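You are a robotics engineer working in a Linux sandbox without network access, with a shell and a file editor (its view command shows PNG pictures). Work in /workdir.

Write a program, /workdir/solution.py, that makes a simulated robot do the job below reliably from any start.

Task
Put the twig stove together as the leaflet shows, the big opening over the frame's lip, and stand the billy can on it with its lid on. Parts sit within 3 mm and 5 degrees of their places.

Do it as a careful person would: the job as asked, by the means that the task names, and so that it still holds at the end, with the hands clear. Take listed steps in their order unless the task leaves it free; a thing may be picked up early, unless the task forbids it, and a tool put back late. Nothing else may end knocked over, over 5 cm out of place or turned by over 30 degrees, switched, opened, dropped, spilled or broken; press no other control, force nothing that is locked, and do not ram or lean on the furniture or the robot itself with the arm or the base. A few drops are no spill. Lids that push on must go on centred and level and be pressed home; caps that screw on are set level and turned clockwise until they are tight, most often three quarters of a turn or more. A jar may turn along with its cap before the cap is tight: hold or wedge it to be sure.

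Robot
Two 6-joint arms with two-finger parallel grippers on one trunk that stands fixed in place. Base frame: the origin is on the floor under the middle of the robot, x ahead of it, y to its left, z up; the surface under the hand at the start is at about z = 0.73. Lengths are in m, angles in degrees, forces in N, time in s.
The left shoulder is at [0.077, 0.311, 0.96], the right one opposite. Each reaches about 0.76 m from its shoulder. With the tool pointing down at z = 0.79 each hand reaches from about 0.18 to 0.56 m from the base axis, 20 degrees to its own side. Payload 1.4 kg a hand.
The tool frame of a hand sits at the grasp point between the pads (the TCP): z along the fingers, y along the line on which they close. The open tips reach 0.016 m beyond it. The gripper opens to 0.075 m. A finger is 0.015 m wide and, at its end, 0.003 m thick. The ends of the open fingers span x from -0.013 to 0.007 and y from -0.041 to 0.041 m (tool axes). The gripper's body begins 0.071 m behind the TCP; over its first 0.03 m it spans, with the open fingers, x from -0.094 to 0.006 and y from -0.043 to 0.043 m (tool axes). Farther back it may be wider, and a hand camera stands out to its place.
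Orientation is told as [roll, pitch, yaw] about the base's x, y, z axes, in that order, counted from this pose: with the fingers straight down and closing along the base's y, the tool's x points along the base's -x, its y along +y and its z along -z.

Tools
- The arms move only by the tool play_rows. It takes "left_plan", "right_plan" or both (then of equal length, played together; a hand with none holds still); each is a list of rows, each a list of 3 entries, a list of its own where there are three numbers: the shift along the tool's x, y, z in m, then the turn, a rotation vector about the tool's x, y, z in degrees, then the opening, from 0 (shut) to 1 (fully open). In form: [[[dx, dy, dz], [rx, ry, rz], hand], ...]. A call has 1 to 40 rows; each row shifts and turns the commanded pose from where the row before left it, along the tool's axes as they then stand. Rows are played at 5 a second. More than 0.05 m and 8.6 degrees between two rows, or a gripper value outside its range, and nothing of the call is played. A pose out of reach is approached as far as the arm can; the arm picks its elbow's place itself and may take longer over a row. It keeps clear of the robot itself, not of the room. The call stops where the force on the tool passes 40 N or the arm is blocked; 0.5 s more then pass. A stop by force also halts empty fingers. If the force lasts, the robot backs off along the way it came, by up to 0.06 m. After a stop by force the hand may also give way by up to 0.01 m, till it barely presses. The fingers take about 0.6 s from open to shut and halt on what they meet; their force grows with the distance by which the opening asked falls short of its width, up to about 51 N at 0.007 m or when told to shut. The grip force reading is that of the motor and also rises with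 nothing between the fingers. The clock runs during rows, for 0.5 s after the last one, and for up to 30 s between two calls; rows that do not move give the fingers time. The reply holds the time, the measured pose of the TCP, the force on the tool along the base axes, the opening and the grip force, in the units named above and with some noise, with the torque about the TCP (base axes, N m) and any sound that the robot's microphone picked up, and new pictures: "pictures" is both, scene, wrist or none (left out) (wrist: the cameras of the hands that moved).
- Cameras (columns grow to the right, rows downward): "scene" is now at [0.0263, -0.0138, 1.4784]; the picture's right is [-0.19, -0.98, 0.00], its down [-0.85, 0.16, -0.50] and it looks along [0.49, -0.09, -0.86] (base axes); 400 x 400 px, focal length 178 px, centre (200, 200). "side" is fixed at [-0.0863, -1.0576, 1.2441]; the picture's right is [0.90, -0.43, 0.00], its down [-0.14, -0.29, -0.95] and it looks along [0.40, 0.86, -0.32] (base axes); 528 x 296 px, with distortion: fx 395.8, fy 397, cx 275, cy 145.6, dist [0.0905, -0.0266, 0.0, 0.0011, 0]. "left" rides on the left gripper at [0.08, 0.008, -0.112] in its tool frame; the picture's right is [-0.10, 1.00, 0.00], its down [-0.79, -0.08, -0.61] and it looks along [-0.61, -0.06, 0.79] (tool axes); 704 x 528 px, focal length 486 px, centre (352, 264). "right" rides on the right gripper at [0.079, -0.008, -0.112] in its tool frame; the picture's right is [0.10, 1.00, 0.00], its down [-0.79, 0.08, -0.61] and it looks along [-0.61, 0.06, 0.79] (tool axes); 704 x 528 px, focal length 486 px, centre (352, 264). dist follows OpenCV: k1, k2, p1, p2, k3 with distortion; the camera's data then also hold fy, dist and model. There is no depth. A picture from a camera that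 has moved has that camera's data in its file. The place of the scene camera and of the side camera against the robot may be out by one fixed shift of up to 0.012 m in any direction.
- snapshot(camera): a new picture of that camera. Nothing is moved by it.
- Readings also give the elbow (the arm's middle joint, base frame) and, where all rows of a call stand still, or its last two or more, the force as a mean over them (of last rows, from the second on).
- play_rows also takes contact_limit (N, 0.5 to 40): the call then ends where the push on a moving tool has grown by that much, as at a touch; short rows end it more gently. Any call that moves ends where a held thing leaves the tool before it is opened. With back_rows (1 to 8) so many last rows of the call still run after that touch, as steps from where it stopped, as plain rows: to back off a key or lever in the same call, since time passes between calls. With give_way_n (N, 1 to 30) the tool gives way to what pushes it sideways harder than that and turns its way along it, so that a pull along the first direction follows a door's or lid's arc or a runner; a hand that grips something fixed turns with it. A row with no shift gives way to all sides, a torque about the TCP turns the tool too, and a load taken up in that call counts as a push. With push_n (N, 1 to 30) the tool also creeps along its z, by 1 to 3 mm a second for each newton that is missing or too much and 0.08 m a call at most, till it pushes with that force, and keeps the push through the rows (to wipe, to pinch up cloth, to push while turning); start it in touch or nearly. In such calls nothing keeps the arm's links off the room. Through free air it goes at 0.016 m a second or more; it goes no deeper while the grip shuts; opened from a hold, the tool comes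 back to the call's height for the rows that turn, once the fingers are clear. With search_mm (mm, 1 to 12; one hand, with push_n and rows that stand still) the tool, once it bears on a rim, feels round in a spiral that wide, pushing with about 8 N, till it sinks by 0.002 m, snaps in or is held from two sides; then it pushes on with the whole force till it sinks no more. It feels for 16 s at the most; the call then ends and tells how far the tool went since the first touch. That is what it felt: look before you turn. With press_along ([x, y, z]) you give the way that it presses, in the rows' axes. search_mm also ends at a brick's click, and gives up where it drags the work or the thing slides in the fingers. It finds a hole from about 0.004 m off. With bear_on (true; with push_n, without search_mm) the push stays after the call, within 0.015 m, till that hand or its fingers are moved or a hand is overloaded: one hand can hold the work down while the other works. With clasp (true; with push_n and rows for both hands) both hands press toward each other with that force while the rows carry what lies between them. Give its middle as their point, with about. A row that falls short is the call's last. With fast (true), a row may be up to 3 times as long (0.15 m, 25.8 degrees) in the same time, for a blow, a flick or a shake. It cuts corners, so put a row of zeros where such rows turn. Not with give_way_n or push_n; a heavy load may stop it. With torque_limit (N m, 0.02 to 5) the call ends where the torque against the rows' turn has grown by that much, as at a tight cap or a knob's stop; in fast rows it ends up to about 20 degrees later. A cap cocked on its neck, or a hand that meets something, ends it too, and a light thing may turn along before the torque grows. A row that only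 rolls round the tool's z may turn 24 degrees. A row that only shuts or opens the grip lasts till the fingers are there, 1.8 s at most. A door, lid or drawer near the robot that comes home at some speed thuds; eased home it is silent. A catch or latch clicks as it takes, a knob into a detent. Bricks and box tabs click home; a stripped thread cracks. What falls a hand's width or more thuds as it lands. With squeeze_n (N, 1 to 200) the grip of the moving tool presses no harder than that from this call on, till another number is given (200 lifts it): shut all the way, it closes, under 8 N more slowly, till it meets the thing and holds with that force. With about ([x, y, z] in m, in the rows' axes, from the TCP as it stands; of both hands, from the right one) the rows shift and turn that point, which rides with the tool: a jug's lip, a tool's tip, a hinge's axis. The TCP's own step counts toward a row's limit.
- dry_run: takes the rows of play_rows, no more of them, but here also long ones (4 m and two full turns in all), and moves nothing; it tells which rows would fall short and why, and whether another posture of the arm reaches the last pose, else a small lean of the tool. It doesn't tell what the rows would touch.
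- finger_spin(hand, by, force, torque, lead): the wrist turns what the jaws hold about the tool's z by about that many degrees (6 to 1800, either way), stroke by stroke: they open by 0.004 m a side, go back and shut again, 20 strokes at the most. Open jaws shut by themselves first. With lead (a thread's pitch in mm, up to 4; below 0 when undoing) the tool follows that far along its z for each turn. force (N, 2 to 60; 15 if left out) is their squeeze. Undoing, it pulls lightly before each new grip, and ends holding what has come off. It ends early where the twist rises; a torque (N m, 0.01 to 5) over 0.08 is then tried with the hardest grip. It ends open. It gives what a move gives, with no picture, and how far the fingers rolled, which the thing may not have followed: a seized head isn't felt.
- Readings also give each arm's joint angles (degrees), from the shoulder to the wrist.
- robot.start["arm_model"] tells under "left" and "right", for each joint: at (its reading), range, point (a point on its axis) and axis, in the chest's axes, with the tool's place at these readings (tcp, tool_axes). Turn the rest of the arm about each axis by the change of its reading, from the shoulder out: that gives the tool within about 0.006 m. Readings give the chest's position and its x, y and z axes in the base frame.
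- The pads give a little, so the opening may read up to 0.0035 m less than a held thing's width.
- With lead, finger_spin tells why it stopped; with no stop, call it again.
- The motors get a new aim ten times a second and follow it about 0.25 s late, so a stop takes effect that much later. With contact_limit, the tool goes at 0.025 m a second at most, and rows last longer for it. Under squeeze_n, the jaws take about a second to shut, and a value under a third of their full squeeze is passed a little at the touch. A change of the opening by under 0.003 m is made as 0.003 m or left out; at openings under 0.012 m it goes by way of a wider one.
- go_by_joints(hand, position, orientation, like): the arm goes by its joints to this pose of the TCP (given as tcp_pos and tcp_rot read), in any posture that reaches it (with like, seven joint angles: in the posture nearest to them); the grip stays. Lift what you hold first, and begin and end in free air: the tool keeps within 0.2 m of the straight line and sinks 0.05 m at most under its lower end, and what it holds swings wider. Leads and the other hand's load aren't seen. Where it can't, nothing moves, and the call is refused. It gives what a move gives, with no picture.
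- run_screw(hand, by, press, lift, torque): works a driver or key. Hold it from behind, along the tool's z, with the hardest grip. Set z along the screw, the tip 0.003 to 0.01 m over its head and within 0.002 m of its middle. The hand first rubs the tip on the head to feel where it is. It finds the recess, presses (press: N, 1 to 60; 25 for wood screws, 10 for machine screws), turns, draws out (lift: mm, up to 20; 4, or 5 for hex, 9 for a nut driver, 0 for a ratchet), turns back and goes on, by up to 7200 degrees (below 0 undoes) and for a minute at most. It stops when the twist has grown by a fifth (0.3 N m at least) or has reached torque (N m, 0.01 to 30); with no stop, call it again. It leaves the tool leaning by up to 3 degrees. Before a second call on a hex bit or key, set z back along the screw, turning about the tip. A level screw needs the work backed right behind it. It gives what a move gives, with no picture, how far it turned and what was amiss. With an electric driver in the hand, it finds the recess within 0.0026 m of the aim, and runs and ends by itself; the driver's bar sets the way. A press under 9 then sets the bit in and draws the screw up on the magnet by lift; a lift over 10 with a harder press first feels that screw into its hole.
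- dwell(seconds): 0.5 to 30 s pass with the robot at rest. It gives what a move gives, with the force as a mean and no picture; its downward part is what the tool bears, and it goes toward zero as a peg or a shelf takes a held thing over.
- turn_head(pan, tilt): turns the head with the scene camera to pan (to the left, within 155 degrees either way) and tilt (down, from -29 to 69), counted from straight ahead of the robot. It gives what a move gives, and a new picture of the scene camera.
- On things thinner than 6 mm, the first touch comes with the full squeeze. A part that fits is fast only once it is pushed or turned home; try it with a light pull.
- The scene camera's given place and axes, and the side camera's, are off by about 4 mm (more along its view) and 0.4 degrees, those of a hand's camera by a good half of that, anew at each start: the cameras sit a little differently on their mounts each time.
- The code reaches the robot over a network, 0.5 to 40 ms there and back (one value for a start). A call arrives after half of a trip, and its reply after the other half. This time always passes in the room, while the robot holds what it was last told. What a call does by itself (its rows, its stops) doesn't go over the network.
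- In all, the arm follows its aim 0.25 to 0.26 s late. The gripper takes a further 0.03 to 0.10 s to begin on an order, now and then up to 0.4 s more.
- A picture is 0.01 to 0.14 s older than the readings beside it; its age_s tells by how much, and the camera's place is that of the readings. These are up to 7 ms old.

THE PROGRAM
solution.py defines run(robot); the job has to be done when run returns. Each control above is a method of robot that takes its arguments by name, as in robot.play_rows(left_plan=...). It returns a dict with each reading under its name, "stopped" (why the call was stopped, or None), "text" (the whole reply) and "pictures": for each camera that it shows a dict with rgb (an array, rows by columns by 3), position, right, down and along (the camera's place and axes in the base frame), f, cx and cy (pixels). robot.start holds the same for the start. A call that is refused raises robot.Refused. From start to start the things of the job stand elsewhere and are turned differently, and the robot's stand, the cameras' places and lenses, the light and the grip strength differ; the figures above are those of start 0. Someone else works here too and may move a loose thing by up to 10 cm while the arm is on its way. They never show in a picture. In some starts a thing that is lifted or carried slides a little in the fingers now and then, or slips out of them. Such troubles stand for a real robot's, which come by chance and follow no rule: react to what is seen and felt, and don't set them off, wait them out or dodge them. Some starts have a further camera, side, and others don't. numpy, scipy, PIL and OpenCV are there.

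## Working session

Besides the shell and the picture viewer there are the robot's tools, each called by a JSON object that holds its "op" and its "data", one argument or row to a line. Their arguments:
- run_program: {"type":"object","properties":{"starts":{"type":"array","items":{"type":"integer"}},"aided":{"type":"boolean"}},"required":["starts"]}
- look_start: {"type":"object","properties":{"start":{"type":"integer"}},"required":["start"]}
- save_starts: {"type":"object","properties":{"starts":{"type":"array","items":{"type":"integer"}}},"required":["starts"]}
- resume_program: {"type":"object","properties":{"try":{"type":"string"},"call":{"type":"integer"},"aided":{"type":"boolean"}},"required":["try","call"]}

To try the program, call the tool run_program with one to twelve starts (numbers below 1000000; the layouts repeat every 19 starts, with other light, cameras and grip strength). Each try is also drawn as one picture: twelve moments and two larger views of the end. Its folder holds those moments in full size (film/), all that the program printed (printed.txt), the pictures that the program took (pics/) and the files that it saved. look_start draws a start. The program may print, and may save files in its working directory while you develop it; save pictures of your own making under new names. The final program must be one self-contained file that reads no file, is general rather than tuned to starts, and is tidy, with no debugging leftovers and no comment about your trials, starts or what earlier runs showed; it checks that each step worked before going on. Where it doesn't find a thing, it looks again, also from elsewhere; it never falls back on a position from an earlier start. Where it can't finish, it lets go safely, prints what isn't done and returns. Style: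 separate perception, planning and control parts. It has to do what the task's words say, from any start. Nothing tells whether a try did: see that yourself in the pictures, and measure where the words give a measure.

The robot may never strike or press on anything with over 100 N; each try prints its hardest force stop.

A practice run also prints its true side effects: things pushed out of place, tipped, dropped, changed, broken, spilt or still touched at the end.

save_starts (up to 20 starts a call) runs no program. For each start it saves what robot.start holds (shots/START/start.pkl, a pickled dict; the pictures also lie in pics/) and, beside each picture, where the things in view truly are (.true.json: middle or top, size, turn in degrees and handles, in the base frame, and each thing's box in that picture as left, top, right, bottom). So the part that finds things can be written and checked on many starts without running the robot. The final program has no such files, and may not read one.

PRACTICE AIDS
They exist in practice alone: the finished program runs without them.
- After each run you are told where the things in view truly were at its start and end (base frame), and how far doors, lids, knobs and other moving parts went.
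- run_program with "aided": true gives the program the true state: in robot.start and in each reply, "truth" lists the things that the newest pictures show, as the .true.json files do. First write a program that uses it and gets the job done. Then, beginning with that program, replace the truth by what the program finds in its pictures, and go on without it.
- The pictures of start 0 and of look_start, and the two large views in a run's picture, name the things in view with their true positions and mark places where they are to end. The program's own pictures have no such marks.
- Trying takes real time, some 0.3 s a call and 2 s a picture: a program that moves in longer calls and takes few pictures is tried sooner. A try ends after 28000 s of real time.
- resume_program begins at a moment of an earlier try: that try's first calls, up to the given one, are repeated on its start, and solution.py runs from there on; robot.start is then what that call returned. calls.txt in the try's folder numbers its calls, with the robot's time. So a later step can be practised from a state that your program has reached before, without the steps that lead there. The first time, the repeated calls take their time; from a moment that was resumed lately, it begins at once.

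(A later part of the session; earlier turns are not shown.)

```bash
cd /workdir; sed -n 1,330p src/09*
```

```text
# ======================================================================================================
# The job: the kit, and keeping track of it
# ======================================================================================================

# How deep a part slides in, how far the arm may lag in seating it, how near the middle it has to be set,
# and its play once it is there.
BETWEEN_POSTS = Fitting(88 * MM, 8 * MM, 1.2 * MM, spread((2, 2, 0.6), (0.7, 0.7, 2)))
IN_SLOTS = Fitting(88 * MM, 16 * MM, 4 * MM, spread((1, 0.4, 0.8), (0.4, 0.6, 0.4)))
IN_NOTCHES = Fitting(14 * MM, 5 * MM, 1.7 * MM, spread((2, 0.6, 0.7), (8, 0.6, 0.6)))
ON_BARS = Fitting(0.0, 2 * MM, 1.2 * MM, spread((8, 8, 0.6), (1, 1, 10)))
IN_RIM = Fitting(7 * MM, 3 * MM, 2.5 * MM, spread((1, 1, 0.8), (1.2, 1.2, 10)))
IN_RACK = Fitting(16 * MM, 8 * MM, 4 * MM, spread((3, 0.6, 0.8), (2, 1, 1)))
IN_REST = IN_RACK._replace(depth=8 * MM)


class Kit:
    """The things of the job and the leaflet's steps."""

    def __init__(self):
        self.frame = frame = Thing('frame', FRAME, Blob(IRON, 0.012, 0.062))
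        self.lid = lid = Thing('lid', LID, Blob(GREEN, 0.008, 0.045))
        self.can = can = Thing('billy can', CAN, Blob(GREEN, 0.012, 0.042))
        self.rack = rack = Thing('plate holder', RACK, Blob(TAN, 0.04, 0.08))
        self.rest = rest = Thing('bar rest', REST, Blob(TAN, 0.016, 0.04))
        self.grate = grate = Thing('grate', GRATE, Blob(RUST, 0.017, 0.05))
        sheet = Blob(TAN, 0.002, 0.05)
        feed = Thing('feed plate', FEED_PLATE, sheet, rack, RACK_SLOTS[0])
        vents = [Thing('vent plate', VENT_PLATE, sheet, rack, slot) for slot in RACK_SLOTS[1:]]
        self.bars = bars = [Thing('pot bar', BAR, Blob(IRON, 0.002, 0.03), rest, slot) for slot in REST_SLOTS]
        self.things = [frame, lid, can, rack, rest, grate, feed, *vents, *bars]
        self.steps = [
            Step([grate], frame, [GRATE_SEAT], BETWEEN_POSTS),
            Step(vents, frame, VENT_SEATS, IN_SLOTS),
            Step([feed], frame, [FEED_SEAT], IN_SLOTS),
            Step(bars, frame, BAR_SEATS, IN_NOTCHES),
            Step([can], frame, [CAN_SEAT], ON_BARS),
            Step([lid], can, [LID_SEAT], IN_RIM),
        ]

    def rank(self, part):
        return next(k for k, step in enumerate(self.steps) if part in step.parts)

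    def step_of(self, part):
        return self.steps[self.rank(part)]

    def stacked(self):
        """Those of the bars, the can and the lid that lie on their bases, from the lowest up."""
        return [part for part in (*self.bars, self.can, self.lid) if part.parent is self.step_of(part).base]


class Scout:
    """Finds the things and looks at them."""

    def __init__(self, robot, world, pilot, random):
        self.robot, self.world, self.pilot, self.random = robot, world, pilot, random
        self.missed = []                                 # things that may not be where they were

    def sighting(self, arm):
        return Sighting(self.world, arm, self.pilot.drives[arm].picture())

    def _would_show(self, arm, focus):
        shown = [len(self.world.shown(arm, arm.camera.pose, [thing]).points) for thing in focus
                 if not thing.shape.edge_on((inverse(thing.pose) @ arm.camera.pose)[:3, 3])]
        return max(shown, default=0) > 3 * FEWEST_POINTS

    def expect(self, arms, focus):
        """Looks with these hands, and fails if one of the things in focus is not about where it should be."""
        evidence = Counter()
        for arm in [arm for arm in arms if self._would_show(arm, focus)] or arms:
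            evidence.update(self.sighting(arm).check(focus))
        gone = [thing for thing in evidence if evidence[thing] < 0]
        self.missed = [thing for thing in dict.fromkeys(self.missed + gone) if evidence[thing] <= 0]
        for thing in focus:
            if thing in gone or thing.root in gone:
                raise Failure(f'the {thing.name} is not where it was')

    def watch(self, helper, part, base, way_down=()):
        """Takes the free hand to where it sees a part and its base well, clear of the other arm's way."""
        planner = ViewPlanner(self.world, self.pilot.space(helper, 1.0, way_down), self.random)
        for view in planner.fitting(part, base)[:4]:
            if self.pilot.try_route(helper, view.joints, 1.0):
                return

    def view_whole(self, thing, eyes):
        """A sighting by the free hand that can best see a thing, from somewhere other than eyes."""
        views = [view for arm in self.world.arms if not self.world.held(arm)
                 for view in ViewPlanner(self.world, self.pilot.space(arm, 1.0), self.random).whole(thing, eyes)[:3]]
        for view in sorted(views, key=lambda view: -view.worth):
            if self.pilot.try_route(view.arm, view.joints, 1.0):
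                eyes.append(view.arm.camera.pose[:3, 3])
                return self.sighting(view.arm)
        raise Failure(f'no hand can look at the {thing.name}')

    def _overview(self):
        for arm in self.world.arms:
            self.pilot.park(arm)
        return self.robot.turn_head(pan=0, tilt=58)['pictures']['scene']

    def _guess(self, thing, picture, taken):
        tints = [member.blob.tint for member in self.world.family(thing)]
        self.world.lose(thing, on_bench(*likely_place(picture, thing.blob, tints, taken), 0))

    def _read_mark(self, sighting, thing):
        """Whether a picture shows a thing's lip or handle where it is expected. If elsewhere, it is taken as seen."""
        angle = sighting.mark_turn(thing)
        if angle is not None and abs(angle) > 3:
            self.world.put(thing, thing.parent, thing.local @ turn('z', angle), spread((2, 2, 0.5), (0.15, 0.15, 2)))
            sighting.follow(self.world.family(thing))
        return angle is not None and abs(angle) < 6

    def check_turn(self, thing, eyes):
        """Looks at a thing from new sides till one bears out which way it is turned; tells if one does."""
        for _ in range(6):
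            sighting = self.view_whole(thing, eyes)
            if sighting.follow(self.world.family(thing)) < 0:
                break
            if self._read_mark(sighting, thing):
                return True
        return False

    def _confirm(self, thing):
        """Whether the hand cameras find a lost thing near its guessed place, and which way it is turned.

        Unless it shows plainly and cannot be mistaken, two views have to agree.
        """
        eyes, places = [], []
        while thing.lost and len(places) < 4 and len(eyes) < len(places) + 2:
            sighting = self.view_whole(thing, eyes)
            share = sighting.search(thing)
            if share and thing.shape.mark:
                self._read_mark(sighting, thing)
                thing.lost = not self.check_turn(thing, eyes)
                break
            if share:
                agreed = any(gap(nearest_turn(thing, place), thing.pose) < 22 * MM for place in places)
                places.append(thing.pose)
                if agreed or share > SEEN_PLAINLY and not thing.shape.look_alikes:
                    thing.lost = False
                    sighting.check(self.world.family(thing))
        return not thing.lost

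    def find(self, thing, picture=None):
        """Finds a thing on the bench: the head camera tells where to look, the hand cameras make sure."""
        failed = []
        for _ in range(6):
            picture = picture or self._overview()
            others = [(other.pose[:2, 3], 1.5 * other.blob.radius) for other in self.world.things
                      if other.on_bench and not other.lost and other not in self.missed]
            self._guess(thing, picture, others + failed)
            place = thing.pose[:2, 3]
            if self._confirm(thing):
                thing.home = thing.pose if thing.home is None else thing.home
                return
            failed, picture = failed + [(place, 50 * MM)] if len(failed) < 3 else [], None
        raise Failure(f'the {thing.name} is nowhere to be seen')

    def is_at(self, thing, parent, local):
        """Whether good views show a thing about there, alone or with what it carries."""
        eyes = []
        if parent is not thing.parent or local is not thing.local:
            self.world.put(thing, parent, local, spread(1, 1))
        thing.lost = False
        self.world.loosen(thing, thing.slip)
        for _ in range(3):
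            evidence = self.view_whole(thing, eyes).check([thing]).get(thing, 0)
            if evidence > 2 and thing.shape is CAN and not thing.in_hand:
                self.check_turn(thing, eyes)
            if abs(evidence) > 2:
                return evidence > 0
        return False

    def _free_slots(self, part):
        slots = REST_SLOTS if part.shape is BAR else RACK_SLOTS
        return [(part.holder, slot) for slot in slots
                if all(gap(nearest_turn(other, part.holder.pose @ slot), other.pose) > 15 * MM
                       for other in self.world.family(part.holder)[1:])]

    def find_fallen(self, part):
        """Finds a plate or a bar that has fallen near where it was last, from more and more views."""
        spot, eyes, search = part.pose[:2, 3], [], FallenSheet(self.world, part, self.random)
        area = Thing(part.name, FALL_AREA, None)
        area.local = on_bench(*spot, 0)
        for views in (4, 0, 2, 0, 2):
            for _ in range(views):
                sighting = self.view_whole(area, eyes)
                sighting.check([])
                search.add(sighting)
            merit, parent, local = search.likeliest(spot, self._free_slots(part))
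            if merit > 100:
                self.world.put(part, parent, local, spread(2, 2))
                part.lost = False
                return
        raise Failure(f'the {part.name} is nowhere to be seen')

    def relocate(self, thing, places):
        """Looks for a missed thing at these places, which are (parent, pose), and then on the bench."""
        last_seen = thing.pose
        for parent, local in places:
            if self.is_at(thing, parent, local):
                break
        else:
            if thing.in_hand:
                raise Failure(f'the {thing.name} does not show in the hand')
            self.world.lose(thing, last_seen)
            (self.find_fallen if thing.shape.sheet else self.find)(thing)
        self.missed = [other for other in self.missed if other is not thing]

    def survey(self):
        """Finds the whole kit and marks off its patch of the bench."""
        if self.pilot.patch is None:
            for arm in self.world.arms:
                self.pilot.drives[arm].travel([PARKED[arm.side]])
        picture, taken = self._overview(), []
        loose = [thing for thing in self.world.things if thing.on_bench]
        for thing in loose:
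            self._guess(thing, picture, taken)
            taken.append((thing.pose[:2, 3], 1.5 * thing.blob.radius))
        circle = np.column_stack([np.cos(np.arange(16) * np.pi / 8), np.sin(np.arange(16) * np.pi / 8)])
        self.pilot.patch = Patch([place + 0.8 * radius * circle for place, radius in taken])
        for thing in loose:
            self.find(thing, picture)
        outlines = []
        for thing, (place, _) in zip(loose, taken):
            back = place - thing.pose[:2, 3]
            moved_left = 45 * MM < np.linalg.norm(back) < 130 * MM and back[1] < 0 < place[1]
            outline = np.vstack([apply(member.pose, member.shape.skeleton) for member in self.world.family(thing)])
            outlines.append(outline + (0, back[1] * moved_left, 0))
        self.pilot.patch = Patch([outline[:, :2] for outline in outlines], free_to_the_left(picture, np.vstack(outlines)))


# ======================================================================================================
# The job: handling the parts
# ======================================================================================================

SQUARE = 1.8 * DEG
LAST_BIT = 1.7 * MM                                      # a part settles by itself; a hand would push it aside
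LIGHT_PUSH = 5.5 * MM                                    # lag of the arm at the mouth of a seat
PUT_DOWN = spread((4, 4, 0.5), (0.15, 0.15, 4))


class Fitter:
    """Takes up parts and seats them, looking before and after each move."""

    def __init__(self, world, pilot, scout):
        self.world, self.pilot, self.scout, self.drives = world, pilot, scout, pilot.drives

    def approach(self, arm, part, start, opening):
        """Takes the tool to a pose (the part's axes) just short of a part, correcting it by what its camera sees."""
        self.pilot.hover(arm, raised(part.pose @ start, -30 * MM), 30 * MM, opening)
        for _ in range(4):
            self.scout.expect([arm], [part])
            off = miss(arm.tool.pose, part.pose @ start)
            self.drives[arm].settle(part.pose @ start, arm.tool, 1.5 * MM)
            if off < 4 * MM:
                break

    def grasp(self, arm, part, grip):
        """Shuts the fingers on a part from above."""
        drive, options = self.drives[arm], GRIPS[part.shape]
        self.approach(arm, part, inverse(part.pose) @ raised(part.pose @ grip, options.rise), options.opening)
        if not (drive.arrive(part.pose @ grip) and drive.shut(options.widths)):
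            self.let_go(arm, part)
            self.scout.missed.append(part)
            raise Failure(f'the fingers did not get round the {part.name}')

    def let_go(self, arm, part):
        """Eases off, opens the fingers and lifts them clear."""
        drive, options = self.drives[arm], GRIPS[part.shape]
        drive.relax()
        drive.set_fingers(options.opening)
        drive.retreat(options.rise)

    def pick(self, arm, part, grip):
        """Takes up a part and makes sure that it came along."""
        lift, below = lift_out(part, self.world.scene()), part.root
        self.grasp(arm, part, grip)
        self.world.pinch(arm, part, grip)
        if below is not part:
            self.world.loosen(below, on_bench_spread(1, 0.7))
        self.drives[arm].rise(lift)
        self.scout.expect([arm], [part])

    def height_seen(self, part, base, seat):
        """Looks at a part and its base, and tells how high it is over its seat."""
        self.world.loosen(part, spread(0.2, 0.2))
        self.world.loosen(base.root, on_bench_spread(0.2, 0.15))
        self.scout.expect(self.world.arms, [base, part])
        return seat_error(part, base, seat)[2]

    def align(self, arm, part, base, seat, mouth):
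        """Brings a held part down to just over the mouth of its seat, as the hand cameras see it."""
        drive = self.drives[arm]
        for _ in range(4):
            drive.settle(raised(base.pose @ seat, mouth + 10 * MM), part, 1.5 * MM, tries=3)
            height = self.height_seen(part, base, seat)
            if miss(part.pose, raised(base.pose @ seat, height)) < 2.5 * MM:
                break
        drive.settle(raised(base.pose @ seat, mouth + 4 * MM), part, 0.7 * MM)

    def enter(self, arm, part, step, seat):
        """Leads a held part through the mouth of its seat."""
        low = max(step.fitting.depth - 8 * MM, 4 * MM)
        for _ in range(6):
            self.align(arm, part, step.base, seat, step.fitting.depth)
            if self.drives[arm].sink(step.base.pose @ seat, part, low, 5 * MM, LIGHT_PUSH) < low + 2 * MM:
                return
        raise Failure(f'the {part.name} does not go in')

    def seat(self, arm, part, step, seat):
        """Takes a part that has entered its seat down to just short of its end, in the seat's middle."""
        drive, base, fitting = self.drives[arm], step.base, step.fitting
        for _ in range(7):
            if drive.sink(base.pose @ seat, part, LAST_BIT + MM, 20 * MM, fitting.push) < 2 * LAST_BIT:
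                drive.settle(raised(base.pose @ seat, LAST_BIT), part, 0.6 * fitting.leeway)
            height = self.height_seen(part, base, seat)
            error = seat_error(part, base, seat)
            if height < 2 * LAST_BIT and np.hypot(*error[:2]) < fitting.leeway and abs(error[5]) < SQUARE:
                return
        if height > 3 * LAST_BIT:
            raise Failure(f'the {part.name} does not go down')

    def place(self, arm, part, step, seat):
        """Puts a held part in its seat and lets go."""
        base = step.base
        way_down = self.pilot.hover(arm, base.pose @ seat @ inverse(part.local), step.fitting.depth + HOVER, 0.0)
        self.scout.watch(self.world.other(arm), part, base, way_down)
        self.height_seen(part, base, seat)
        self.enter(arm, part, step, seat)
```

```bash
cd /workdir; sed -n 330,700p src/09*; cat dev/hook.py dev/hook2.py dev/cfg.json
```

```text
        self.enter(arm, part, step, seat)
        self.seat(arm, part, step, seat)
        self.world.attach(part, base, spread(1.2, 1.2))
        self.let_go(arm, part)
        self.world.bed(part, base, seat, step.fitting.play)
        self.scout.expect(self.world.arms, [base, part])

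    def release(self, arm, place=None):
        """Lowers what a hand holds, where it is or over a place on the bench, till it rests; then lets go."""
        part = self.world.held(arm)
        try:
            self.drives[arm].sink(upright(part.pose) if place is None else place, part, -6 * MM, 8 * MM, 8 * MM)
        finally:
            self.world.put(part, None, upright(part.pose), PUT_DOWN)
            self.scout.missed.append(part)
            self.let_go(arm, part)

    def set_down(self, arm, part, place):
        """Stands a held part on the bench."""
        self.pilot.hover(arm, place @ inverse(part.local), HOVER, 0.0)
        self.release(arm, place)

    def slide(self, stroke):
        """Slides a thing to another place on the bench."""
        arm, thing = stroke.arm, stroke.thing
        way = line(thing.pose, stroke.goal, 4) @ inverse(thing.pose) @ stroke.handle.pose @ stroke.grip
        self.pilot.make_way(arm, arm.solve(way)[0])
        self.grasp(arm, stroke.handle, stroke.grip)
        self.world.attach(thing, arm.tool, spread(1.5, 2))
        try:
            self.drives[arm].drag(stroke.goal, thing)
        finally:
            self.world.put(thing, None, upright(thing.pose), PUT_DOWN)
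            self.scout.missed.append(thing)
            self.let_go(arm, stroke.handle)

    def take_up(self, part, rescue):
        """Takes up a fallen sheet. To pinch its edges, the fingertips go down till they meet what it lies on."""
        arm, options, drive = rescue.arm, rescue.options, self.drives[rescue.arm]
        self.approach(arm, part, backed_off(rescue.grip, options.rise), options.opening)
        self.scout.missed.append(part)
        by_edges = abs(rescue.held[1, 1]) < 0.7
        there = drive.arrive(part.pose @ backed_off(rescue.grip, 5 * MM * by_edges))
        if there and by_edges:
            drive.sink(part.pose @ rescue.grip, arm.tool, -5 * MM, 4 * MM, 7 * MM)
        if not (there and drive.shut(options.widths)):
            drive.back_out(options.opening)
            raise Failure(f'the fingers did not get round the {part.name}')
        self.world.put(part, arm.tool, inverse(rescue.held), spread(2, 2))
        drive.rise(RESCUE_LIFT)

    def hand_over(self, arm, part, handover):
        """Offers a held sheet in mid air, and has the other hand look at it and take it."""
        taker, options = self.world.other(arm), GRIPS[part.shape]
        self.pilot.travel(arm, handover.posture, 0.0)
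        self.scout.relocate(part, [(part.parent, part.local)])
        start, drive = backed_off(part.pose @ handover.grip, 40 * MM), self.drives[taker]
        joints, slack = taker.solve(start)
        if slack < 0 or not self.pilot.try_route(taker, joints, 0.4):
            raise Failure(f'the {taker.side} hand cannot get to the {part.name}')
        drive.settle(start, taker.tool, 1.5 * MM)
        if not (drive.arrive(part.pose @ handover.grip) and drive.shut(options.widths)):
            drive.back_out(0.4)
            raise Failure(f'the {taker.side} hand did not get hold of the {part.name}')
        self.world.pinch(taker, part, handover.grip)
        self.scout.missed.append(part)
        self.drives[arm].back_out(self.drives[arm].width / FULL_OPENING + 0.3)


# ======================================================================================================
# The job: the leaflet's steps in order
# ======================================================================================================

PLACE_TOLERANCE, TURN_TOLERANCE = 3 * MM, 4.5 * DEG
BAR_TIPPING = spread((1, 0.5, 0.1), (7, 0.1, 0.4))
PATIENCE = 16                                            # rounds that seat nothing more


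def attempt(action, *arguments):
    try:
        action(*arguments)
    except Failure as failure:
        print(f'Setback: {failure}.')


class Builder:
    """Decides what the job needs next, and has it done."""

    def __init__(self, robot):
        self.kit, random = Kit(), np.random.default_rng(0)
        arms = [Arm(side, reading(robot.start, side), robot.start['pictures'][side]) for side in (LEFT, RIGHT)]
        self.world = World(arms, self.kit.things)
        self.pilot = Pilot(robot, self.world, random)
        self.scout = Scout(robot, self.world, self.pilot, random)
        self.fitter = Fitter(self.world, self.pilot, self.scout)
        self.seats, self.rejections = {}, Counter()
        self.planner, self.inspected = None, False

    def open_steps(self):
        """What is left of each step."""
        steps = [step._replace(parts=[part for part in step.parts if part not in self.seats],
                               seats=[seat for seat in step.seats
                                      if not any(seat is self.seats.get(part) for part in step.parts)])
                 for step in self.kit.steps]
        return [step for step in steps if step.parts]

    def seat_of(self, part):
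        """The seat that a part sits in, if any.

        To allow for the cameras' errors it asks for more than the task does, until a part has failed three times.
        """
        step, lenient = self.kit.step_of(part), self.rejections[part] >= 3
        wanted = step.fitting.leeway + (1.1 if part in self.seats else 0.6) * MM
        for seat in step.seats * (part.parent is step.base):
            error = seat_error(part, step.base, seat)
            offset, angle = np.linalg.norm(error.reshape(2, 3), axis=1)
            snug = offset < wanted and abs(error[5]) < 2 * SQUARE
            if offset < PLACE_TOLERANCE and angle < TURN_TOLERANCE and (snug or lenient):
                return seat
        return None

    def judge(self, part):
        """Notes whether a part is seated, and tells so."""
        self.seats[part] = self.seat_of(part)
        if self.seats[part] is None:
            del self.seats[part]
            self.rejections[part] += 1
        return part in self.seats

    def recover(self):
        """Finds again what has slipped out of a hand or has been missed."""
        for drive in self.pilot.drives.values():
            part = drive.dropped
            if part:
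                step = self.kit.step_of(part)
                places = [(step.base, seat) for seat in step.seats] + [(part.holder, part.home)] * bool(part.holder)
                places = [(parent, local) for parent, local in places
                          if np.linalg.norm((parent.pose @ local - part.pose)[:2, 3]) < 25 * MM]
                self.world.lose(part, part.pose)
                self.scout.missed.append(part)
                self.fitter.let_go(drive.arm, part)
                self.scout.relocate(part, places)
                self.judge(part)
        while self.scout.missed:
            thing = min(self.scout.missed, key=lambda thing: thing.root is not thing)
            self.scout.relocate(thing, [] if thing.lost else [(thing.parent, thing.local)])
            if thing in self.seats:
                self.judge(thing)

    def needed_stroke(self, steps):
        """The shift of a thing on the bench that the arms need to reach what is left, if they need one.

        While the frame is without plates it is easily moved, so then its site has to suit all steps well.
        """
        planner, kit, scene = self.planner, self.kit, self.world.scene()
        early = len(self.world.family(kit.frame)) <= 2 and not any(part.in_hand for part in steps[0].parts)
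        if planner.rehearse(steps if early else steps[:1], scene) >= (GOOD if early else USABLE):
            return None

        def ease(imagined):
            return min((planner.ease(plate, imagined) for plate in self.world.family(kit.rack)[1:]), default=AMPLE)

        stroke = planner.better_place(kit.rack, ease, scene) if ease(scene) < GOOD else None
        if stroke:
            return stroke
        movable = [thing for thing in (kit.rest, kit.lid, kit.can, kit.grate) if thing.on_bench]
        for ahead in (steps, steps[:1]):
            now = planner.rehearse(ahead, scene)
            if now >= GOOD:
                return None
            merit, stroke = SitePlanner(planner, kit.frame, ahead, scene).plan(scene, movable)
            if max(merit, now) > USABLE:
                return stroke if merit > now + STROKE_COST else None
        return None

    def put_back(self, arm, instead=()):
        """Returns what a hand holds to its holder, or to the bench.

        If its grip does not allow that, the other hand takes it; for one of the steps in instead, if it can.
        """
        part, scene = self.world.held(arm), self.world.scene()
        if part.holder:
            step = Step([part], part.holder, [part.home], IN_RACK if part.holder is self.kit.rack else IN_REST)
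            move = self.planner.moves(step, scene)[0]
            if move.merit > 0:
                return self.fitter.place(arm, part, step, move.seat)
            handover = RescuePlanner(self.planner, self.pilot.random).handover(arm, part, [*instead, step], scene)
            if handover is None:
                raise Failure(f'the {part.name} cannot be put back')
            self.fitter.hand_over(arm, part, handover)
        else:
            merit, place = self.planner.free_place(arm, part, inverse(part.local), scene)
            if merit < 0:
                raise Failure(f'there is no room to put the {part.name} down')
            self.fitter.set_down(arm, part, place)

    def take_off(self, part):
        """Takes a part away from one under it that has to be set again."""
        scene, picks = self.world.scene(), []
        for arm in self.world.arms:
            tools, merit = self.planner.picks(arm, part, scene)
            for k in np.argsort(-merit)[:3]:
                putting = AMPLE if part.holder else self.planner.free_place(arm, part, tools[k], scene)[0]
                picks.append((min(merit[k], putting), arm, tools[k]))
        merit, arm, grip = max(picks, key=lambda pick: pick[0], default=(-1, None, None))
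        if merit < 0:
            raise Failure(f'no arm can take the {part.name} off')
        self.seats.pop(part, None)
        self.fitter.pick(arm, part, grip)

    def work_on(self, steps):
        """Does the next thing that the first of the open steps needs."""
        step, scene = steps[0], self.world.scene()
        for arm in self.world.arms:
            if self.world.held(arm) not in [None, *step.parts]:
                return self.put_back(arm)
        for part in reversed(self.kit.stacked()):
            if self.kit.rank(part) > self.kit.rank(step.parts[0]):
                return self.take_off(part)
        for arm in self.world.arms:
            part = self.world.held(arm)
            if part and part.shape.sheet and self.planner.moves(step._replace(parts=[part]), scene)[0].merit < 0:
                return self.put_back(arm, [step])
        for part in step.parts:
            if part.fallen and not any(other.in_hand for other in step.parts):
                rescue = RescuePlanner(self.planner, self.pilot.random).rescue(part, scene)
                if rescue.merit > 0:
                    return self.fitter.take_up(part, rescue)
        step = step._replace(parts=[part for part in step.parts if not part.fallen])
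        if not step.parts:
            raise Failure('no hand can take up what has fallen')
        stroke = self.needed_stroke([step, *steps[1:]])
        if stroke:
            return self.fitter.slide(stroke)
        move = max(self.planner.moves(step, scene), key=lambda move: (
            move.part not in scene, move.part.parent is step.base, (step.base.pose @ move.seat)[:2, 3].sum()))
        if move.merit < GOOD and move.part.on_bench:
            stroke = self.planner.better_place(move.part, lambda imagined: self.planner.moves(step, imagined)[0].merit,
                                               scene, np.arange(-150, 151, 30) if move.part.shape.symmetry else [0])
            if stroke:
                return self.fitter.slide(stroke)
        if move.merit < 0 and move.part.in_hand:
            return self.put_back(next(arm for arm in self.world.arms if self.world.held(arm)))
        if move.merit < 0:
            raise Failure(f'no arm can take the {move.part.name} to its place')
        if not move.part.in_hand:
            return self.fitter.pick(move.arm, move.part, move.grip)
        self.inspected = False
        self.fitter.place(move.arm, move.part, step, move.seat)
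        if not self.judge(move.part):
            raise Failure(f'the {move.part.name} is not seated')

    def inspect(self):
        """Looks over the bars, which easily tip in their notches, and what stands on them, with the hands off."""
        kit, parts = self.kit, [part for part in self.kit.stacked() if part in self.seats]
        for arm in self.world.arms:
            self.scout.watch(arm, kit.can, kit.frame)
        shifts = {part: BAR_TIPPING if part in kit.bars else spread(1, 0.5) for part in parts}
        for part in parts:
            self.world.loosen(part, shifts[part])
        for _ in range(2):
            self.scout.expect(self.world.arms, [kit.frame, *parts])
        for part in parts:
            eyes = []
            while len(eyes) < 2 and (self.seat_of(part) is None or self.world.doubt(part, kit.frame)[3, 3] > (2 * DEG) ** 2):
                self.world.loosen(part, shifts[part])
                self.scout.view_whole(part, eyes).check([part])
        if kit.lid not in parts:
            self.scout.check_turn(kit.can, [])
        for part in parts:
            self.judge(part)
        self.inspected = True

    def advance(self):
        """Does the next thing that the job needs."""
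        if self.planner is None:
            self.scout.survey()
            self.planner = BenchPlanner(self.world, self.pilot.patch)
        self.recover()
        if self.kit.can in self.seats and not self.inspected:
            self.inspect()
        elif self.open_steps():
            self.work_on(self.open_steps())

    def build(self):
        """Works till the stove has passed its inspection, or till many rounds have seated nothing more."""
        most_seated, idle_rounds = 0, 0
        while (self.open_steps() or not self.inspected) and idle_rounds < PATIENCE:
            attempt(self.advance)
            idle_rounds = 0 if len(self.seats) > most_seated else idle_rounds + 1
            most_seated = max(most_seated, len(self.seats))

    def leave(self):
        """Empties the hands, takes them clear and tells what is not done."""
        for arm in self.world.arms:
            for way in (self.put_back, self.put_back, self.fitter.release):
                if self.world.held(arm):
                    attempt(way, arm)
            attempt(self.pilot.park, arm)
        missing = [part.name for step in self.open_steps() for part in step.parts]
        if missing:
            print('Not done; not in place:', ', '.join(missing) + '.')
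        else:
            print('The stove is built.' if self.inspected else 'The stove is built, but its last check is not done.')


def run(robot):
    builder = Builder(robot)
    builder.build()
    builder.leave()


# ---- development hook (not part of the final program) ----
import pickle, time, traceback
np.set_printoptions(suppress=True, precision=1, linewidth=200)
LOG = []; T0 = time.time(); DEPTH = [0]; TRUTH = [None]; MOVES = []; NPIC = [0]
TRACE = open('trace.txt', 'w'); _print = print
def say(*a): _print('%4.0f' % (time.time() - T0), ' ' * DEPTH[0], *a, file=TRACE, flush=True)
def print(*a): _print(*a); _print(*a, file=TRACE, flush=True)
def tilt_of(a): return np.arccos(np.clip(a[2, 2], -1, 1)) / DEG
def show(x):
    if isinstance(x, Thing): return x.name
    if isinstance(x, Arm): return x.side
    if isinstance(x, Stroke): return f'{x.thing.name} by {x.arm.side}/{x.handle.name} m{x.merit:.0f} d{(x.goal - x.thing.pose)[:2, 3] / MM} r{yaw_of(inverse(x.thing.pose) @ x.goal):.0f}'
    if isinstance(x, float): return '%.1f' % (x * 1000)
    if isinstance(x, np.ndarray) and x.shape == (4, 4): return 'tilt%.0f' % (180 - tilt_of(x)) if x[2, 2] < 0 else 'at%s' % (x[:3, 3] / MM).round()
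    return ''
def traced(cls, name, after=None):
    f = getattr(cls, name)
    def g(self, *a, **k):
        say(name, *[show(x) for x in a]); DEPTH[0] += 1
        try:
            r = f(self, *a, **k)
            if after: after(self, r, *a)
            return r
        finally: DEPTH[0] -= 1
    setattr(cls, name, g)
def true_err(part, base, seat):
    names = {'frame': 'stove frame', 'grate': 'fire grate', 'lid': 'billy lid'}; off = {'frame': (0, -18, 50), 'billy can': (20.5, 0, 34), 'grate': (0, 0, 18.8), 'lid': (0, 0, 15), 'pot bar': (0, 0, 9)}
    def tp(t):
        c = [x for x in TRUTH[0] or [] if x['name'] == names.get(t.name, t.name)]
        if not c: return None
        x = min(c, key=lambda x: np.linalg.norm(x['centre'] - apply(t.pose, np.array(off.get(t.name, (0, 0, 50))) * MM)))
        return shift(*x['centre']) @ turn('z', x['yaw']) @ shift(*(-MM * np.array(off.get(t.name, (0, 0, 50))))), x['tilt']
    p, b = tp(part), tp(base)
    if p is None or b is None: return ''
    l = inverse(b[0] @ seat) @ p[0]; return f'TRUE {l[:3, 3] / MM} yaw {(yaw_of(l) + 90) % 180 - 90:.0f} tilt {p[1]}'
def err(self, r, arm, part, base, seat, *a):
    e = seat_error(part, base, seat); say('= err', e[:3] / MM, e[3:] / DEG, true_err(part, base, seat), [x['tilt'] for x in TRUTH[0] or [] if x['name'] == 'pot bar'] if part.shape.rounds else '')
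traced(Scout, 'find'); traced(Pilot, 'hover'); traced(Scout, 'relocate'); traced(Builder, 'put_back'); traced(Builder, 'take_off'); traced(Builder, 'leave')
traced(Builder, 'inspect', lambda s, r: [err(s, r, None, p, s.kit.step_of(p).base, q) for p, q in list(s.seats.items())])
_b = World.bed
def b(self, part, base, seat, play):
    r = _b(self, part, base, seat, play); say('bed', r, seat_error(part, base, seat)[:3] / MM); return r
World.bed = b
_sf = Drive.set_fingers
def sf(self, o):
    _sf(self, o)
    if not o: say('width %.1f' % (self.width / MM))
Drive.set_fingers = sf
for n in ('pick', 'slide', 'grasp'): traced(Fitter, n)
traced(Fitter, 'place', lambda s, r, arm, part, step, seat: err(s, r, arm, part, step.base, seat))
traced(Fitter, 'align'); traced(Fitter, 'seat')
_hs = Fitter.height_seen
def hs(self, part, base, seat):
    r = _hs(self, part, base, seat); err(self, r, None, part, base, seat); return r
Fitter.height_seen = hs
_si = Sighting.__init__
def si(self, world, arm, picture):
    _si(self, world, arm, picture); NPIC[0] += 1
    self.rec = dict(n=NPIC[0], side=arm.side, openings=[a.opening for a in world.arms], pic={**picture, 'rgb': cv2.imencode('.jpg', picture['rgb'], [1, 93])[1]}, opening=arm.opening, mount=arm.mount, fits=[], truth=TRUTH[0], t=time.time() - T0); LOG.append(self.rec); keep(self)
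def keep(self):
    w = self.world
    self.rec.update(cam=self.arm.camera.pose, poses=[(t.name, t.pose, t.root.lost) for t in w.things], joints=[a.joints for a in w.arms], errors=[a.errors for a in w.arms], tools=[a.tool.pose for a in w.arms])
Sighting.__init__ = si
_m = Photo.match; LAST = []
def m(self, members, guesses, cov, blocked):
    r = _m(self, members, guesses, cov, blocked); LAST.append(r); return r
Photo.match = m
def spied(name):
    f = getattr(Sighting, name)
    def g(self, x):
        LAST.clear(); t = x[0] if isinstance(x, list) else x; was = self._in_camera(t); r = f(self, x); keep(self)
        if LAST:
            d = motion_between(was, self._in_camera(t))
            self.rec['fits'].append(f"{t.name.split()[-1]}{'*' if isinstance(x, list) and len(x) > 1 else ''}:" + '/'.join('%.2f' % q.share for q in LAST) + f"n{LAST[0].count}" + (f' d{np.linalg.norm(d[:3]) / MM:.1f},{np.linalg.norm(d[3:]) / DEG:.1f}' if name != 'mark_turn' and r > 0 else f' ({r and round(float(r), 1)})'))
            if name != 'follow': say('#%d' % self.rec['n'], self.arm.side[0], name, self.rec['fits'][-1])
        return r
    setattr(Sighting, name, g)
for n in ('follow', 'search', 'mark_turn'): spied(n)
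_c = Sighting.check
def c(self, focus):
    r = _c(self, focus); say('#%d' % self.rec['n'], self.arm.side[0], ' | '.join(self.rec['fits'])); return r
Sighting.check = c
_s = Drive.settle
def s(self, goal, body, tol, tries=6):
    n = len(MOVES); r = _s(self, goal, body, tol, tries)
    if len(MOVES) > n: say('settle', len(MOVES) - n, 'moves -> %.1f' % (r / MM))
    return r
Drive.settle = s
_d = Drive.sink
def d(self, seat, body, low, stride, push):
    out = []; g = self.glide
    def gl(goal, b, touching=False): g(goal, b, touching); out.append('%.1f,%.1f,%.1f/%.1f' % (*((inverse(seat) @ b.pose)[:3, 3] / MM), (b.pose[2, 3] - goal[2, 3]) / MM))
    self.glide = gl; was = (inverse(seat) @ body.pose)[:3, 3] / MM
    try: return _d(self, seat, body, low, stride, push)
    finally: del self.glide; say('sink from', was, 'to %.0f:' % (low / MM), *out)
Drive.sink = d
_t = Drive._trim
def t_(self, wanted):
    _t(self, wanted)
    if not self.bias.any(): say('!! rebase', (wanted - self.arm.joints) / DEG)
Drive._trim = t_
_dr = Drive.drag
def dr(self, goal, body):
    _dr(self, goal, body); m = motion_between(goal, body.pose); say('dragged', m[:3] / MM, m[3:] / DEG)
Drive.drag = dr
_f = Drive.follow
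def f(self, path, pace, touching=False):
    b = dict(side=self.arm.side, q0=self.arm.read, c0=backward(self.arm.side, self.command)[0], aim=path[-1] - self.arm.error_at(path[-1]), n=len(path), touching=touching, lag=self.bias, held=bool(self.world.held(self.arm)))
    _f(self, path, pace, touching); MOVES.append(dict(b, q1=self.arm.read, c1=backward(self.arm.side, self.command)[0], pic=NPIC[0], reply=REPLY[0]))
Drive.follow = f
REPLY = [None]
class Spy:
    def __init__(self, robot): self.r = robot; self.start = robot.start; self.Refused = robot.Refused
    def __getattr__(self, n):
        def g(**k):
            r = getattr(self.r, n)(**k)
            if r.get('truth'):
                old = {x['name']: x['centre'] for x in TRUTH[0] or []}; TRUTH[0] = r['truth']
                for x in r['truth']:
                    if x['name'] in ('stove frame', 'plate holder', 'bar rest') and x['name'] in old and np.linalg.norm(np.subtract(old[x['name']], x['centre'])) > .0025: say('TRUE move of', x['name'], np.subtract(x['centre'], old[x['name']]) / MM, x['yaw'])
            if n == 'play_rows': REPLY[0] = {a: b for a, b in r.items() if a not in ('pictures', 'truth', 'text')}
            if n == 'turn_head': LOG.append(dict(head=r['pictures']['scene']))
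            if r.get('stopped'): say('TEXT', r['text'][:600].replace('\n', ' / '))
            if r.get('stopped') or 'sound' in r.get('text', '') or 'heard' in r.get('text', ''): say('!!', r.get('stopped'), [l for l in r['text'].split('\n') if 'sound' in l or 'heard' in l])
            return r
        return g
_run = run
def run(robot):
    try: _run(Spy(robot))
    except StopIteration: pass
    except Exception: print(traceback.format_exc()[-900:])
    finally: say('end'); pickle.dump((LOG, MOVES), open('log.pkl', 'wb'))

_adv = Builder.advance
def adv(self):
    try: _adv(self)
    finally: pickle.dump((LOG, MOVES), open('log.pkl', 'wb'))
Builder.advance = adv
traced(Scout, 'find_fallen', lambda s, r, part: say('found', show(part.pose @ part.shape.middle), 'slope %.0f' % (np.arccos(abs(part.pose[2, 1])) / DEG), show(part.parent), true_sheets(part)))
def true_sheets(part): return [(x['centre'], x['tilt']) for x in TRUTH[0] or [] if x['name'] == part.name]
_tu = Fitter.take_up
def tu(self, part, r):
    say('take_up', part.name, r.arm.side, 'm%.0f' % r.merit, 'grip', r.grip[:3, 3] / MM, r.grip[:3, 2], 'tool z', (part.pose @ r.grip)[:3, 2], 'open %.0f' % (r.options.opening * 75)); DEPTH[0] += 1
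    try: _tu(self, part, r)
    finally: DEPTH[0] -= 1; say('after take_up: width %.1f' % (self.drives[r.arm].width / MM), true_sheets(part))
Fitter.take_up = tu
traced(Fitter, 'hand_over', lambda s, r, arm, part, h: say('handed', h.grip[:3, 3] / MM, h.grip[:3, 2]))
_lk = FallenSheet.likeliest
def lk(self, *a):
    r = _lk(self, *a); say('likeliest %.0f' % r[0]); return r
FallenSheet.likeliest = lk
_ar = Drive.arrive
def ar(self, goal):
    r = _ar(self, goal); say('arrive', r, motion_between(goal, self.arm.tool.pose)[:3] / MM); return r
Drive.arrive = ar

# ---- drop tests: a sheet is let fall on purpose; the state can be saved and taken up again ----
import json, os, re
CFG = json.load(open('/workdir/dev/cfg.json'))
START = int(re.search(r'start(\d+)', os.getcwd()).group(1))
CALLS = [0]; PICKED = []; ARMED = [None]; BUILDER = [None]
def dump_state(B, name='state.pkl'):
    W, K = B.world, B.kit; bodies = list(W.index)
    seat_id = lambda p, q: next(k for k, s in enumerate(K.step_of(p).seats) if s is q)
    pickle.dump(dict(cov=W.covariance, calls=CALLS[0],
        arms=[dict(read=a.read, errors=a.errors, opening=a.opening, mount=a.mount, tool=a.tool.local, camera=a.camera.local, lens=a.lens,
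                   drive={k: v for k, v in vars(B.pilot.drives[a]).items() if k in ('command', 'aim', 'bias', 'width')}) for a in W.arms],
        things=[(None if t.parent is None else bodies.index(t.parent), t.local, t.lost, t.home) for t in K.things],
        seats={K.things.index(p): seat_id(p, q) for p, q in B.seats.items()}, patch=PATCH[0]), open(name, 'wb'))
    say('STATE saved at call', CALLS[0])
def load_state(B, path):
    S = pickle.load(open(path, 'rb')); W, K = B.world, B.kit; bodies = list(W.index)
    W.covariance[:] = S['cov']
    for a, s in zip(W.arms, S['arms']):
        a.read, a.errors, a.opening, a.mount, a.tool.local, a.camera.local, a.lens = (s[k] for k in ('read', 'errors', 'opening', 'mount', 'tool', 'camera', 'lens'))
        a.correct(0); vars(B.pilot.drives[a]).update(s['drive'])
    for t, (p, local, lost, home) in zip(K.things, S['things']):
        t.parent, t.local, t.lost, t.home = None if p is None else bodies[p], local, lost, home
    for p, k in S['seats'].items(): B.seats[K.things[p]] = K.step_of(K.things[p]).seats[k]
    B.pilot.patch = Patch(*S['patch']); B.planner = BenchPlanner(W, B.pilot.patch)
PATCH = [None]; _pi = Patch.__init__
def pi(self, *a): PATCH[0] = a; _pi(self, *a)
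Patch.__init__ = pi
_ga = Spy.__getattr__
def ga(self, n):
    g = _ga(self, n)
    def h(**k): CALLS[0] += 1; return g(**k)
    return h
Spy.__getattr__ = ga
_bi = Builder.__init__
def bi(self, robot):
    BUILDER[0] = self
    if CFG.get('resume'):
        start = robot.start; robot.start = pickle.load(open('/workdir/shots/0/start.pkl', 'rb')); _bi(self, robot); robot.start = start
        load_state(self, CFG['resume'][str(START)])
    else: _bi(self, robot)
Builder.__init__ = bi
_pk = Fitter.pick
def pk(self, arm, part, grip):
    _pk(self, arm, part, grip)
    if part.shape.sheet and part not in PICKED:
        PICKED.append(part); plan = CFG.get('drops', {}).get(str(START))
        if plan and plan[0] == len(PICKED) - 1 and not CFG.get('resume'): ARMED[0] = (arm, plan[1])
Fitter.pick = pk
_pl = Drive._play
def pl(self, rows):
    if ARMED[0] and ARMED[0][0] is self.arm and len(rows) > 8:
        k = ARMED[0][1]; ARMED[0] = None; side = self.arm.side; say('DROP at row', k)
        plan = [[r[:3].tolist(), (r[3:] / DEG).tolist(), 0.0 if i < k else 0.13] for i, r in enumerate(rows[:k + 2])]
        self.robot.play_rows(**{side + '_plan': plan})
        reply = self.robot.play_rows(**{side + '_plan': [[[0, 0, 0], [0, 0, 0], 0.0]] * 3})
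        for r in rows[k + 2:][::-1]: self.command = self.command @ inverse(twist(r))
        self.world.take_reading(self.arm, reading(reply, side)); self.width = reply[side + '_grip_width']; self.aim = self.arm.joints
        dump_state(BUILDER[0])
        if CFG.get('look'): look_round(BUILDER[0], self)
        raise Failure('dropped on purpose')
    try: _pl(self, rows)
    except Failure:
        if self.dropped and not os.path.exists('state.pkl'): dump_state(BUILDER[0])
        raise
Drive._play = pl
def look_round(B, drive):
    part = drive.dropped; middle = (part.pose + part.holder.pose @ part.home) / 2
    B.world.put(part, None, upright(part.pose), UNKNOWN_PLACE); part.lost = True
    B.fitter.let_go(drive.arm, part)
    disc = Shape(); disc.circle((0, 0, 0), 130); disc.circle((0, 0, 30), 60)
    area = Thing('area', disc, None); area.local = on_bench(*middle[:2, 3], 0); eyes = []
    for _ in range(5):
        B.scout.view_whole(area, eyes).check([]); LOG[-1]['area'] = area.local; LOG[-1]['part'] = B.kit.things.index(part)
    B.scout._overview()
    say('TRUTH', [(x['name'], x['centre'], x['yaw'], x['tilt']) for x in TRUTH[0] if ('plate' in x['name'] or 'bar' in x['name'])])
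    raise StopIteration
_jd = Builder.judge; FELL = []
def jd(self, part):
    r = _jd(self, part)
    if r and CFG.get('stop') and part in FELL: say('SEATED', part.name); raise StopIteration
    return r
Builder.judge = jd
_rc = Builder.recover
def rc(self):
    FELL.extend(d.dropped for d in self.pilot.drives.values() if d.dropped); _rc(self)
Builder.recover = rc
{"resume": {"100": "/workdir/runs/022_start100/state.pkl", "101": "/workdir/runs/022_start101/state.pkl", "102": "/workdir/runs/022_start102/state.pkl", "103": "/workdir/runs/022_start103/state.pkl", "104": "/workdir/runs/022_start104/state.pkl", "105": "/workdir/runs/022_start105/state.pkl", "106": "/workdir/runs/022_start106/state.pkl", "107": "/workdir/runs/022_start107/state.pkl", "109": "/workdir/runs/022_start109/state.pkl", "110": "/workdir/runs/022_start110/state.pkl", "111": "/workdir/runs/022_start111/state.pkl"}, "stop": 1}
```

```bash
cd /workdir; for r in runs/02[013]_*; do echo "$r: $(grep -c . $r/trace.txt) $(cat $r/printed.txt | tr '\n' ' ' | cut -c1-420)"; done
```

```text
runs/020_start15: 425    6  find frame   24   #1 l search frame:0.91n733 d19.4,74.0   24   #1 l mark_turn frame:0.92n67 (-0.3)   29   #2 l mark_turn frame:0.94n36 (-0.2)   29  find lid   32   #3 r search lid:0.95n160 d24.4,1.9   33   #3 r lid:0.95n160 d24.4,1.9 | lid:0.94n160 d0.1,0.4 | frame:0.81n39 d6.0,1.0   33  find billy can   41   #4 r search can:0.80n339 d7.0,88.0   44   #4 r mark_turn can:0.78n47 (-0.6)   53   #5 r mark_turn can:0
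runs/020_start16: 459    4  find frame   16   #1 r search frame:0.77n859 d30.4,97.3   17   #1 r mark_turn frame:0.92n93 (179.7)   25   #2 r mark_turn frame:0.95n61 (0.1)   25  find lid   29   #3 r search lid:0.92n161 d21.7,0.1   30   #3 r lid:0.92n161 d21.7,0.1 | lid:0.92n161 d0.3,0.1   30  find billy can   43   #4 r search can:0.91n324 d43.7,134.7   45   #4 r mark_turn can:0.85n60 (-1.0)   51   #5 r mark_turn can:0.67n48 (-0.4)   51  fin
runs/020_start3: 371    7  find frame   23   #1 l search frame:0.90n729 d29.7,86.1   24   #1 l mark_turn frame:0.89n49 (0.2)   28   #2 l mark_turn frame:0.37n85 (None)   32   #3 l mark_turn frame:0.95n59 (-0.3)   32  find lid   35   #4 r search lid:0.82n169 d16.0,1.9   36   #4 r lid:0.82n169 d16.0,1.9 | lid:0.82n169 d0.1,0.4   36  find billy can   48   #5 r search can:0.84n341 d10.0,81.5   50   #5 r mark_turn can:0.79n35 (0.3)   58   #6 
runs/020_start4: 532    6  find frame   20   #1 r search frame:0.86n797 d33.1,172.7   21   #1 r mark_turn frame:0.81n48 (-89.8)   31   #2 r mark_turn frame:0.80n79 (-0.4)   31  find lid   38   #3 r search lid:0.95n160 d13.4,0.2   39   #3 r lid:0.95n160 d13.4,0.2 | lid:0.97n159 d0.6,0.3   39  find billy can   49   #4 r search can:0.87n340 d23.3,106.5   50   #4 r mark_turn can:0.78n40 (0.1)   54   #5 r mark_turn can:0.78n28 (0.1)   54  fin
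runs/020_start5: 384    7  find frame   23   #1 r search frame:0.78n837 d26.9,129.2   23   #1 r mark_turn frame:0.55n61 (0.7)   30   #2 r mark_turn frame:0.69n74 (0.4)   30  find lid   33   #3 r search lid:0.78n171 d16.4,0.4   34   #3 r lid:0.78n171 d16.4,0.4 | lid:0.77n171 d0.3,0.2 | frame:0.74n109 d4.5,0.4   34  find billy can   47   #4 r search can:0.76n340 d17.8,104.8   49   #4 r mark_turn can:0.63n61 (-0.3)   57   #5 r mark_turn can
runs/020_start6: 895    6  find frame   23   #1 r search frame:0.90n911 d28.2,75.7   23   #1 r mark_turn frame:0.96n85 (0.1)   29   #2 r mark_turn frame:0.91n35 (-0.3)   29  find lid   33   #3 r search lid:0.97n159 d11.9,0.2   33   #3 r lid:0.97n159 d11.9,0.2 | lid:0.97n160 d0.1,0.1   33  find billy can   47   #4 r search can:0.85n342 d14.4,87.8   49   #4 r mark_turn can:0.81n45 (-0.5)   57   #5 r mark_turn can:0.86n63 (0.1)   57  find p
runs/020_start7: 355    5  find frame   21   #1 r search frame:0.82n899 d22.2,147.8   22   #1 r mark_turn frame:0.67n86 (0.2)   31   #2 r mark_turn frame:0.67n64 (0.4)   31  find lid   37   #3 r search lid:0.95n160 d12.7,0.8   38   #3 r lid:0.95n160 d12.7,0.8 | lid:0.94n159 d0.2,0.6   38  find billy can   47   #4 r search can:0.82n358 d6.8,173.8   48   #4 r mark_turn can:0.68n63 (-0.2)   53   #5 r mark_turn can:0.64n60 (0.7)   53  find p
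runs/020_start9: 324    6  find frame   23   #1 r search frame:0.83n782 d25.7,88.9   23   #1 r mark_turn frame:0.91n86 (-0.2)   31   #2 l mark_turn frame:0.70n94 (0.1)   31  find lid   38   #3 r search lid:0.85n162 d5.8,0.2   39   #3 r lid:0.85n162 d5.8,0.2 | lid:0.86n162 d0.2,0.1   39  find billy can   49   #4 r search can:0.85n331 d21.4,17.3   50   #4 r mark_turn can:0.85n30 (0.0)   56   #5 r mark_turn can:0.80n32 (0.2)   56  find plat
runs/021_start10: 185 Setback: the right arm was stopped (stopped in row 6 (right hand): the held thing left the tool; the commanded pose is now the measured one). Setback: the left arm was stopped (stopped in row 5 (left hand): the held thing left the tool; the commanded pose is now the measured one). Setback: no arm can take the vent plate to its place. Setback: no arm can take the vent plate to its place. Setback: no arm can take the v
runs/021_start11: 360 The stove is built. 
runs/021_start12: 371 The stove is built. 
runs/021_start13: 355 Setback: the right arm was stopped (stopped in row 5 (right hand): the held thing left the tool; the commanded pose is now the measured one). Setback: the pot bar is not where it was. Setback: the pot bar is not where it was. Setback: the pot bar is not where it was. Setback: the pot bar is not where it was. Setback: the pot bar is not where it was. Setback: the pot bar is not where it was. Setback: the pot bar is no
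runs/021_start14: 515 Setback: the left arm was stopped (stopped in row 1 (left hand): the arm was blocked (hand on something outside); the commanded pose is now the measured one). Setback: the left arm was stopped (stopped in row 3 (left hand): the arm was blocked (hand on something outside); the commanded pose is now the measured one). Setback: the fingers did not get round the vent plate. Setback: the fingers did not get round the vent
runs/021_start17: 388 Setback: the right arm was stopped (stopped in row 5 (right hand): the held thing left the tool; the commanded pose is now the measured one). Setback: the right arm was stopped (stopped in row 6 (right hand): the held thing left the tool; the commanded pose is now the measured one). The stove is built. 
runs/021_start18: 363 The stove is built. 
runs/021_start43: 394 Setback: the fingers did not get round the vent plate. Setback: there is no room to put the billy can down. Setback: there is no room to put the billy can down. Setback: there is no room to put the billy can down. Setback: there is no room to put the billy can down. Setback: there is no room to put the billy can down. Setback: there is no room to put the billy can down. Setback: there is no room to put the billy can 
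runs/021_start6: 547 Setback: the feed plate is not where it was. Setback: the pot bar is not where it was. The stove is built. 
runs/021_start8: 390 Setback: the billy can is not seated. Setback: the right hand cannot get clear. Setback: the right hand cannot get clear. Setback: the right hand cannot get clear. Setback: the right hand cannot get clear. Setback: the right hand cannot get clear. Setback: the right hand cannot get clear. Setback: the right hand cannot get clear. Setback: the right hand cannot get clear. Setback: the right hand cannot get clear. Setb
runs/023_start10: 391 The stove is built. 
runs/023_start13: 624 Setback: the lid is not where it was. Setback: the right arm was stopped (stopped in row 8 (right hand): the held thing left the tool; the commanded pose is now the measured one). The stove is built. 
runs/023_start43: 633 Setback: the left arm was stopped (stopped in row 6 (left hand): the held thing left the tool; the commanded pose is now the measured one). Setback: the left arm was stopped (stopped in row 6 (left hand): the held thing left the tool; the commanded pose is now the measured one). Setback: the right arm does not reach that far. Not done; not in place: lid. 
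runs/023_start44: 287 Setback: the right arm was stopped (stopped in row 7 (right hand): the held thing left the tool; the commanded pose is now the measured one). Setback: the right arm was stopped (stopped in row 6 (right hand): the held thing left the tool; the commanded pose is now the measured one). Setback: the pot bar is not where it was. Setback: the right hand cannot get clear. Setback: no arm can take the pot bar to its place. S
runs/023_start45: 564 Setback: the vent plate is not where it was. Setback: the vent plate is not where it was. The stove is built. 
runs/023_start46: 377 The stove is built. 
runs/023_start47: 411 Setback: the right arm was stopped (stopped in row 20 (right hand): the held thing left the tool; the commanded pose is now the measured one). The stove is built. 
runs/023_start48: 433 Setback: the billy can is not seated. The stove is built. 
runs/023_start49: 365 The stove is built. 
runs/023_start8: 426 Setback: the billy can is not where it was. The stove is built. 
```

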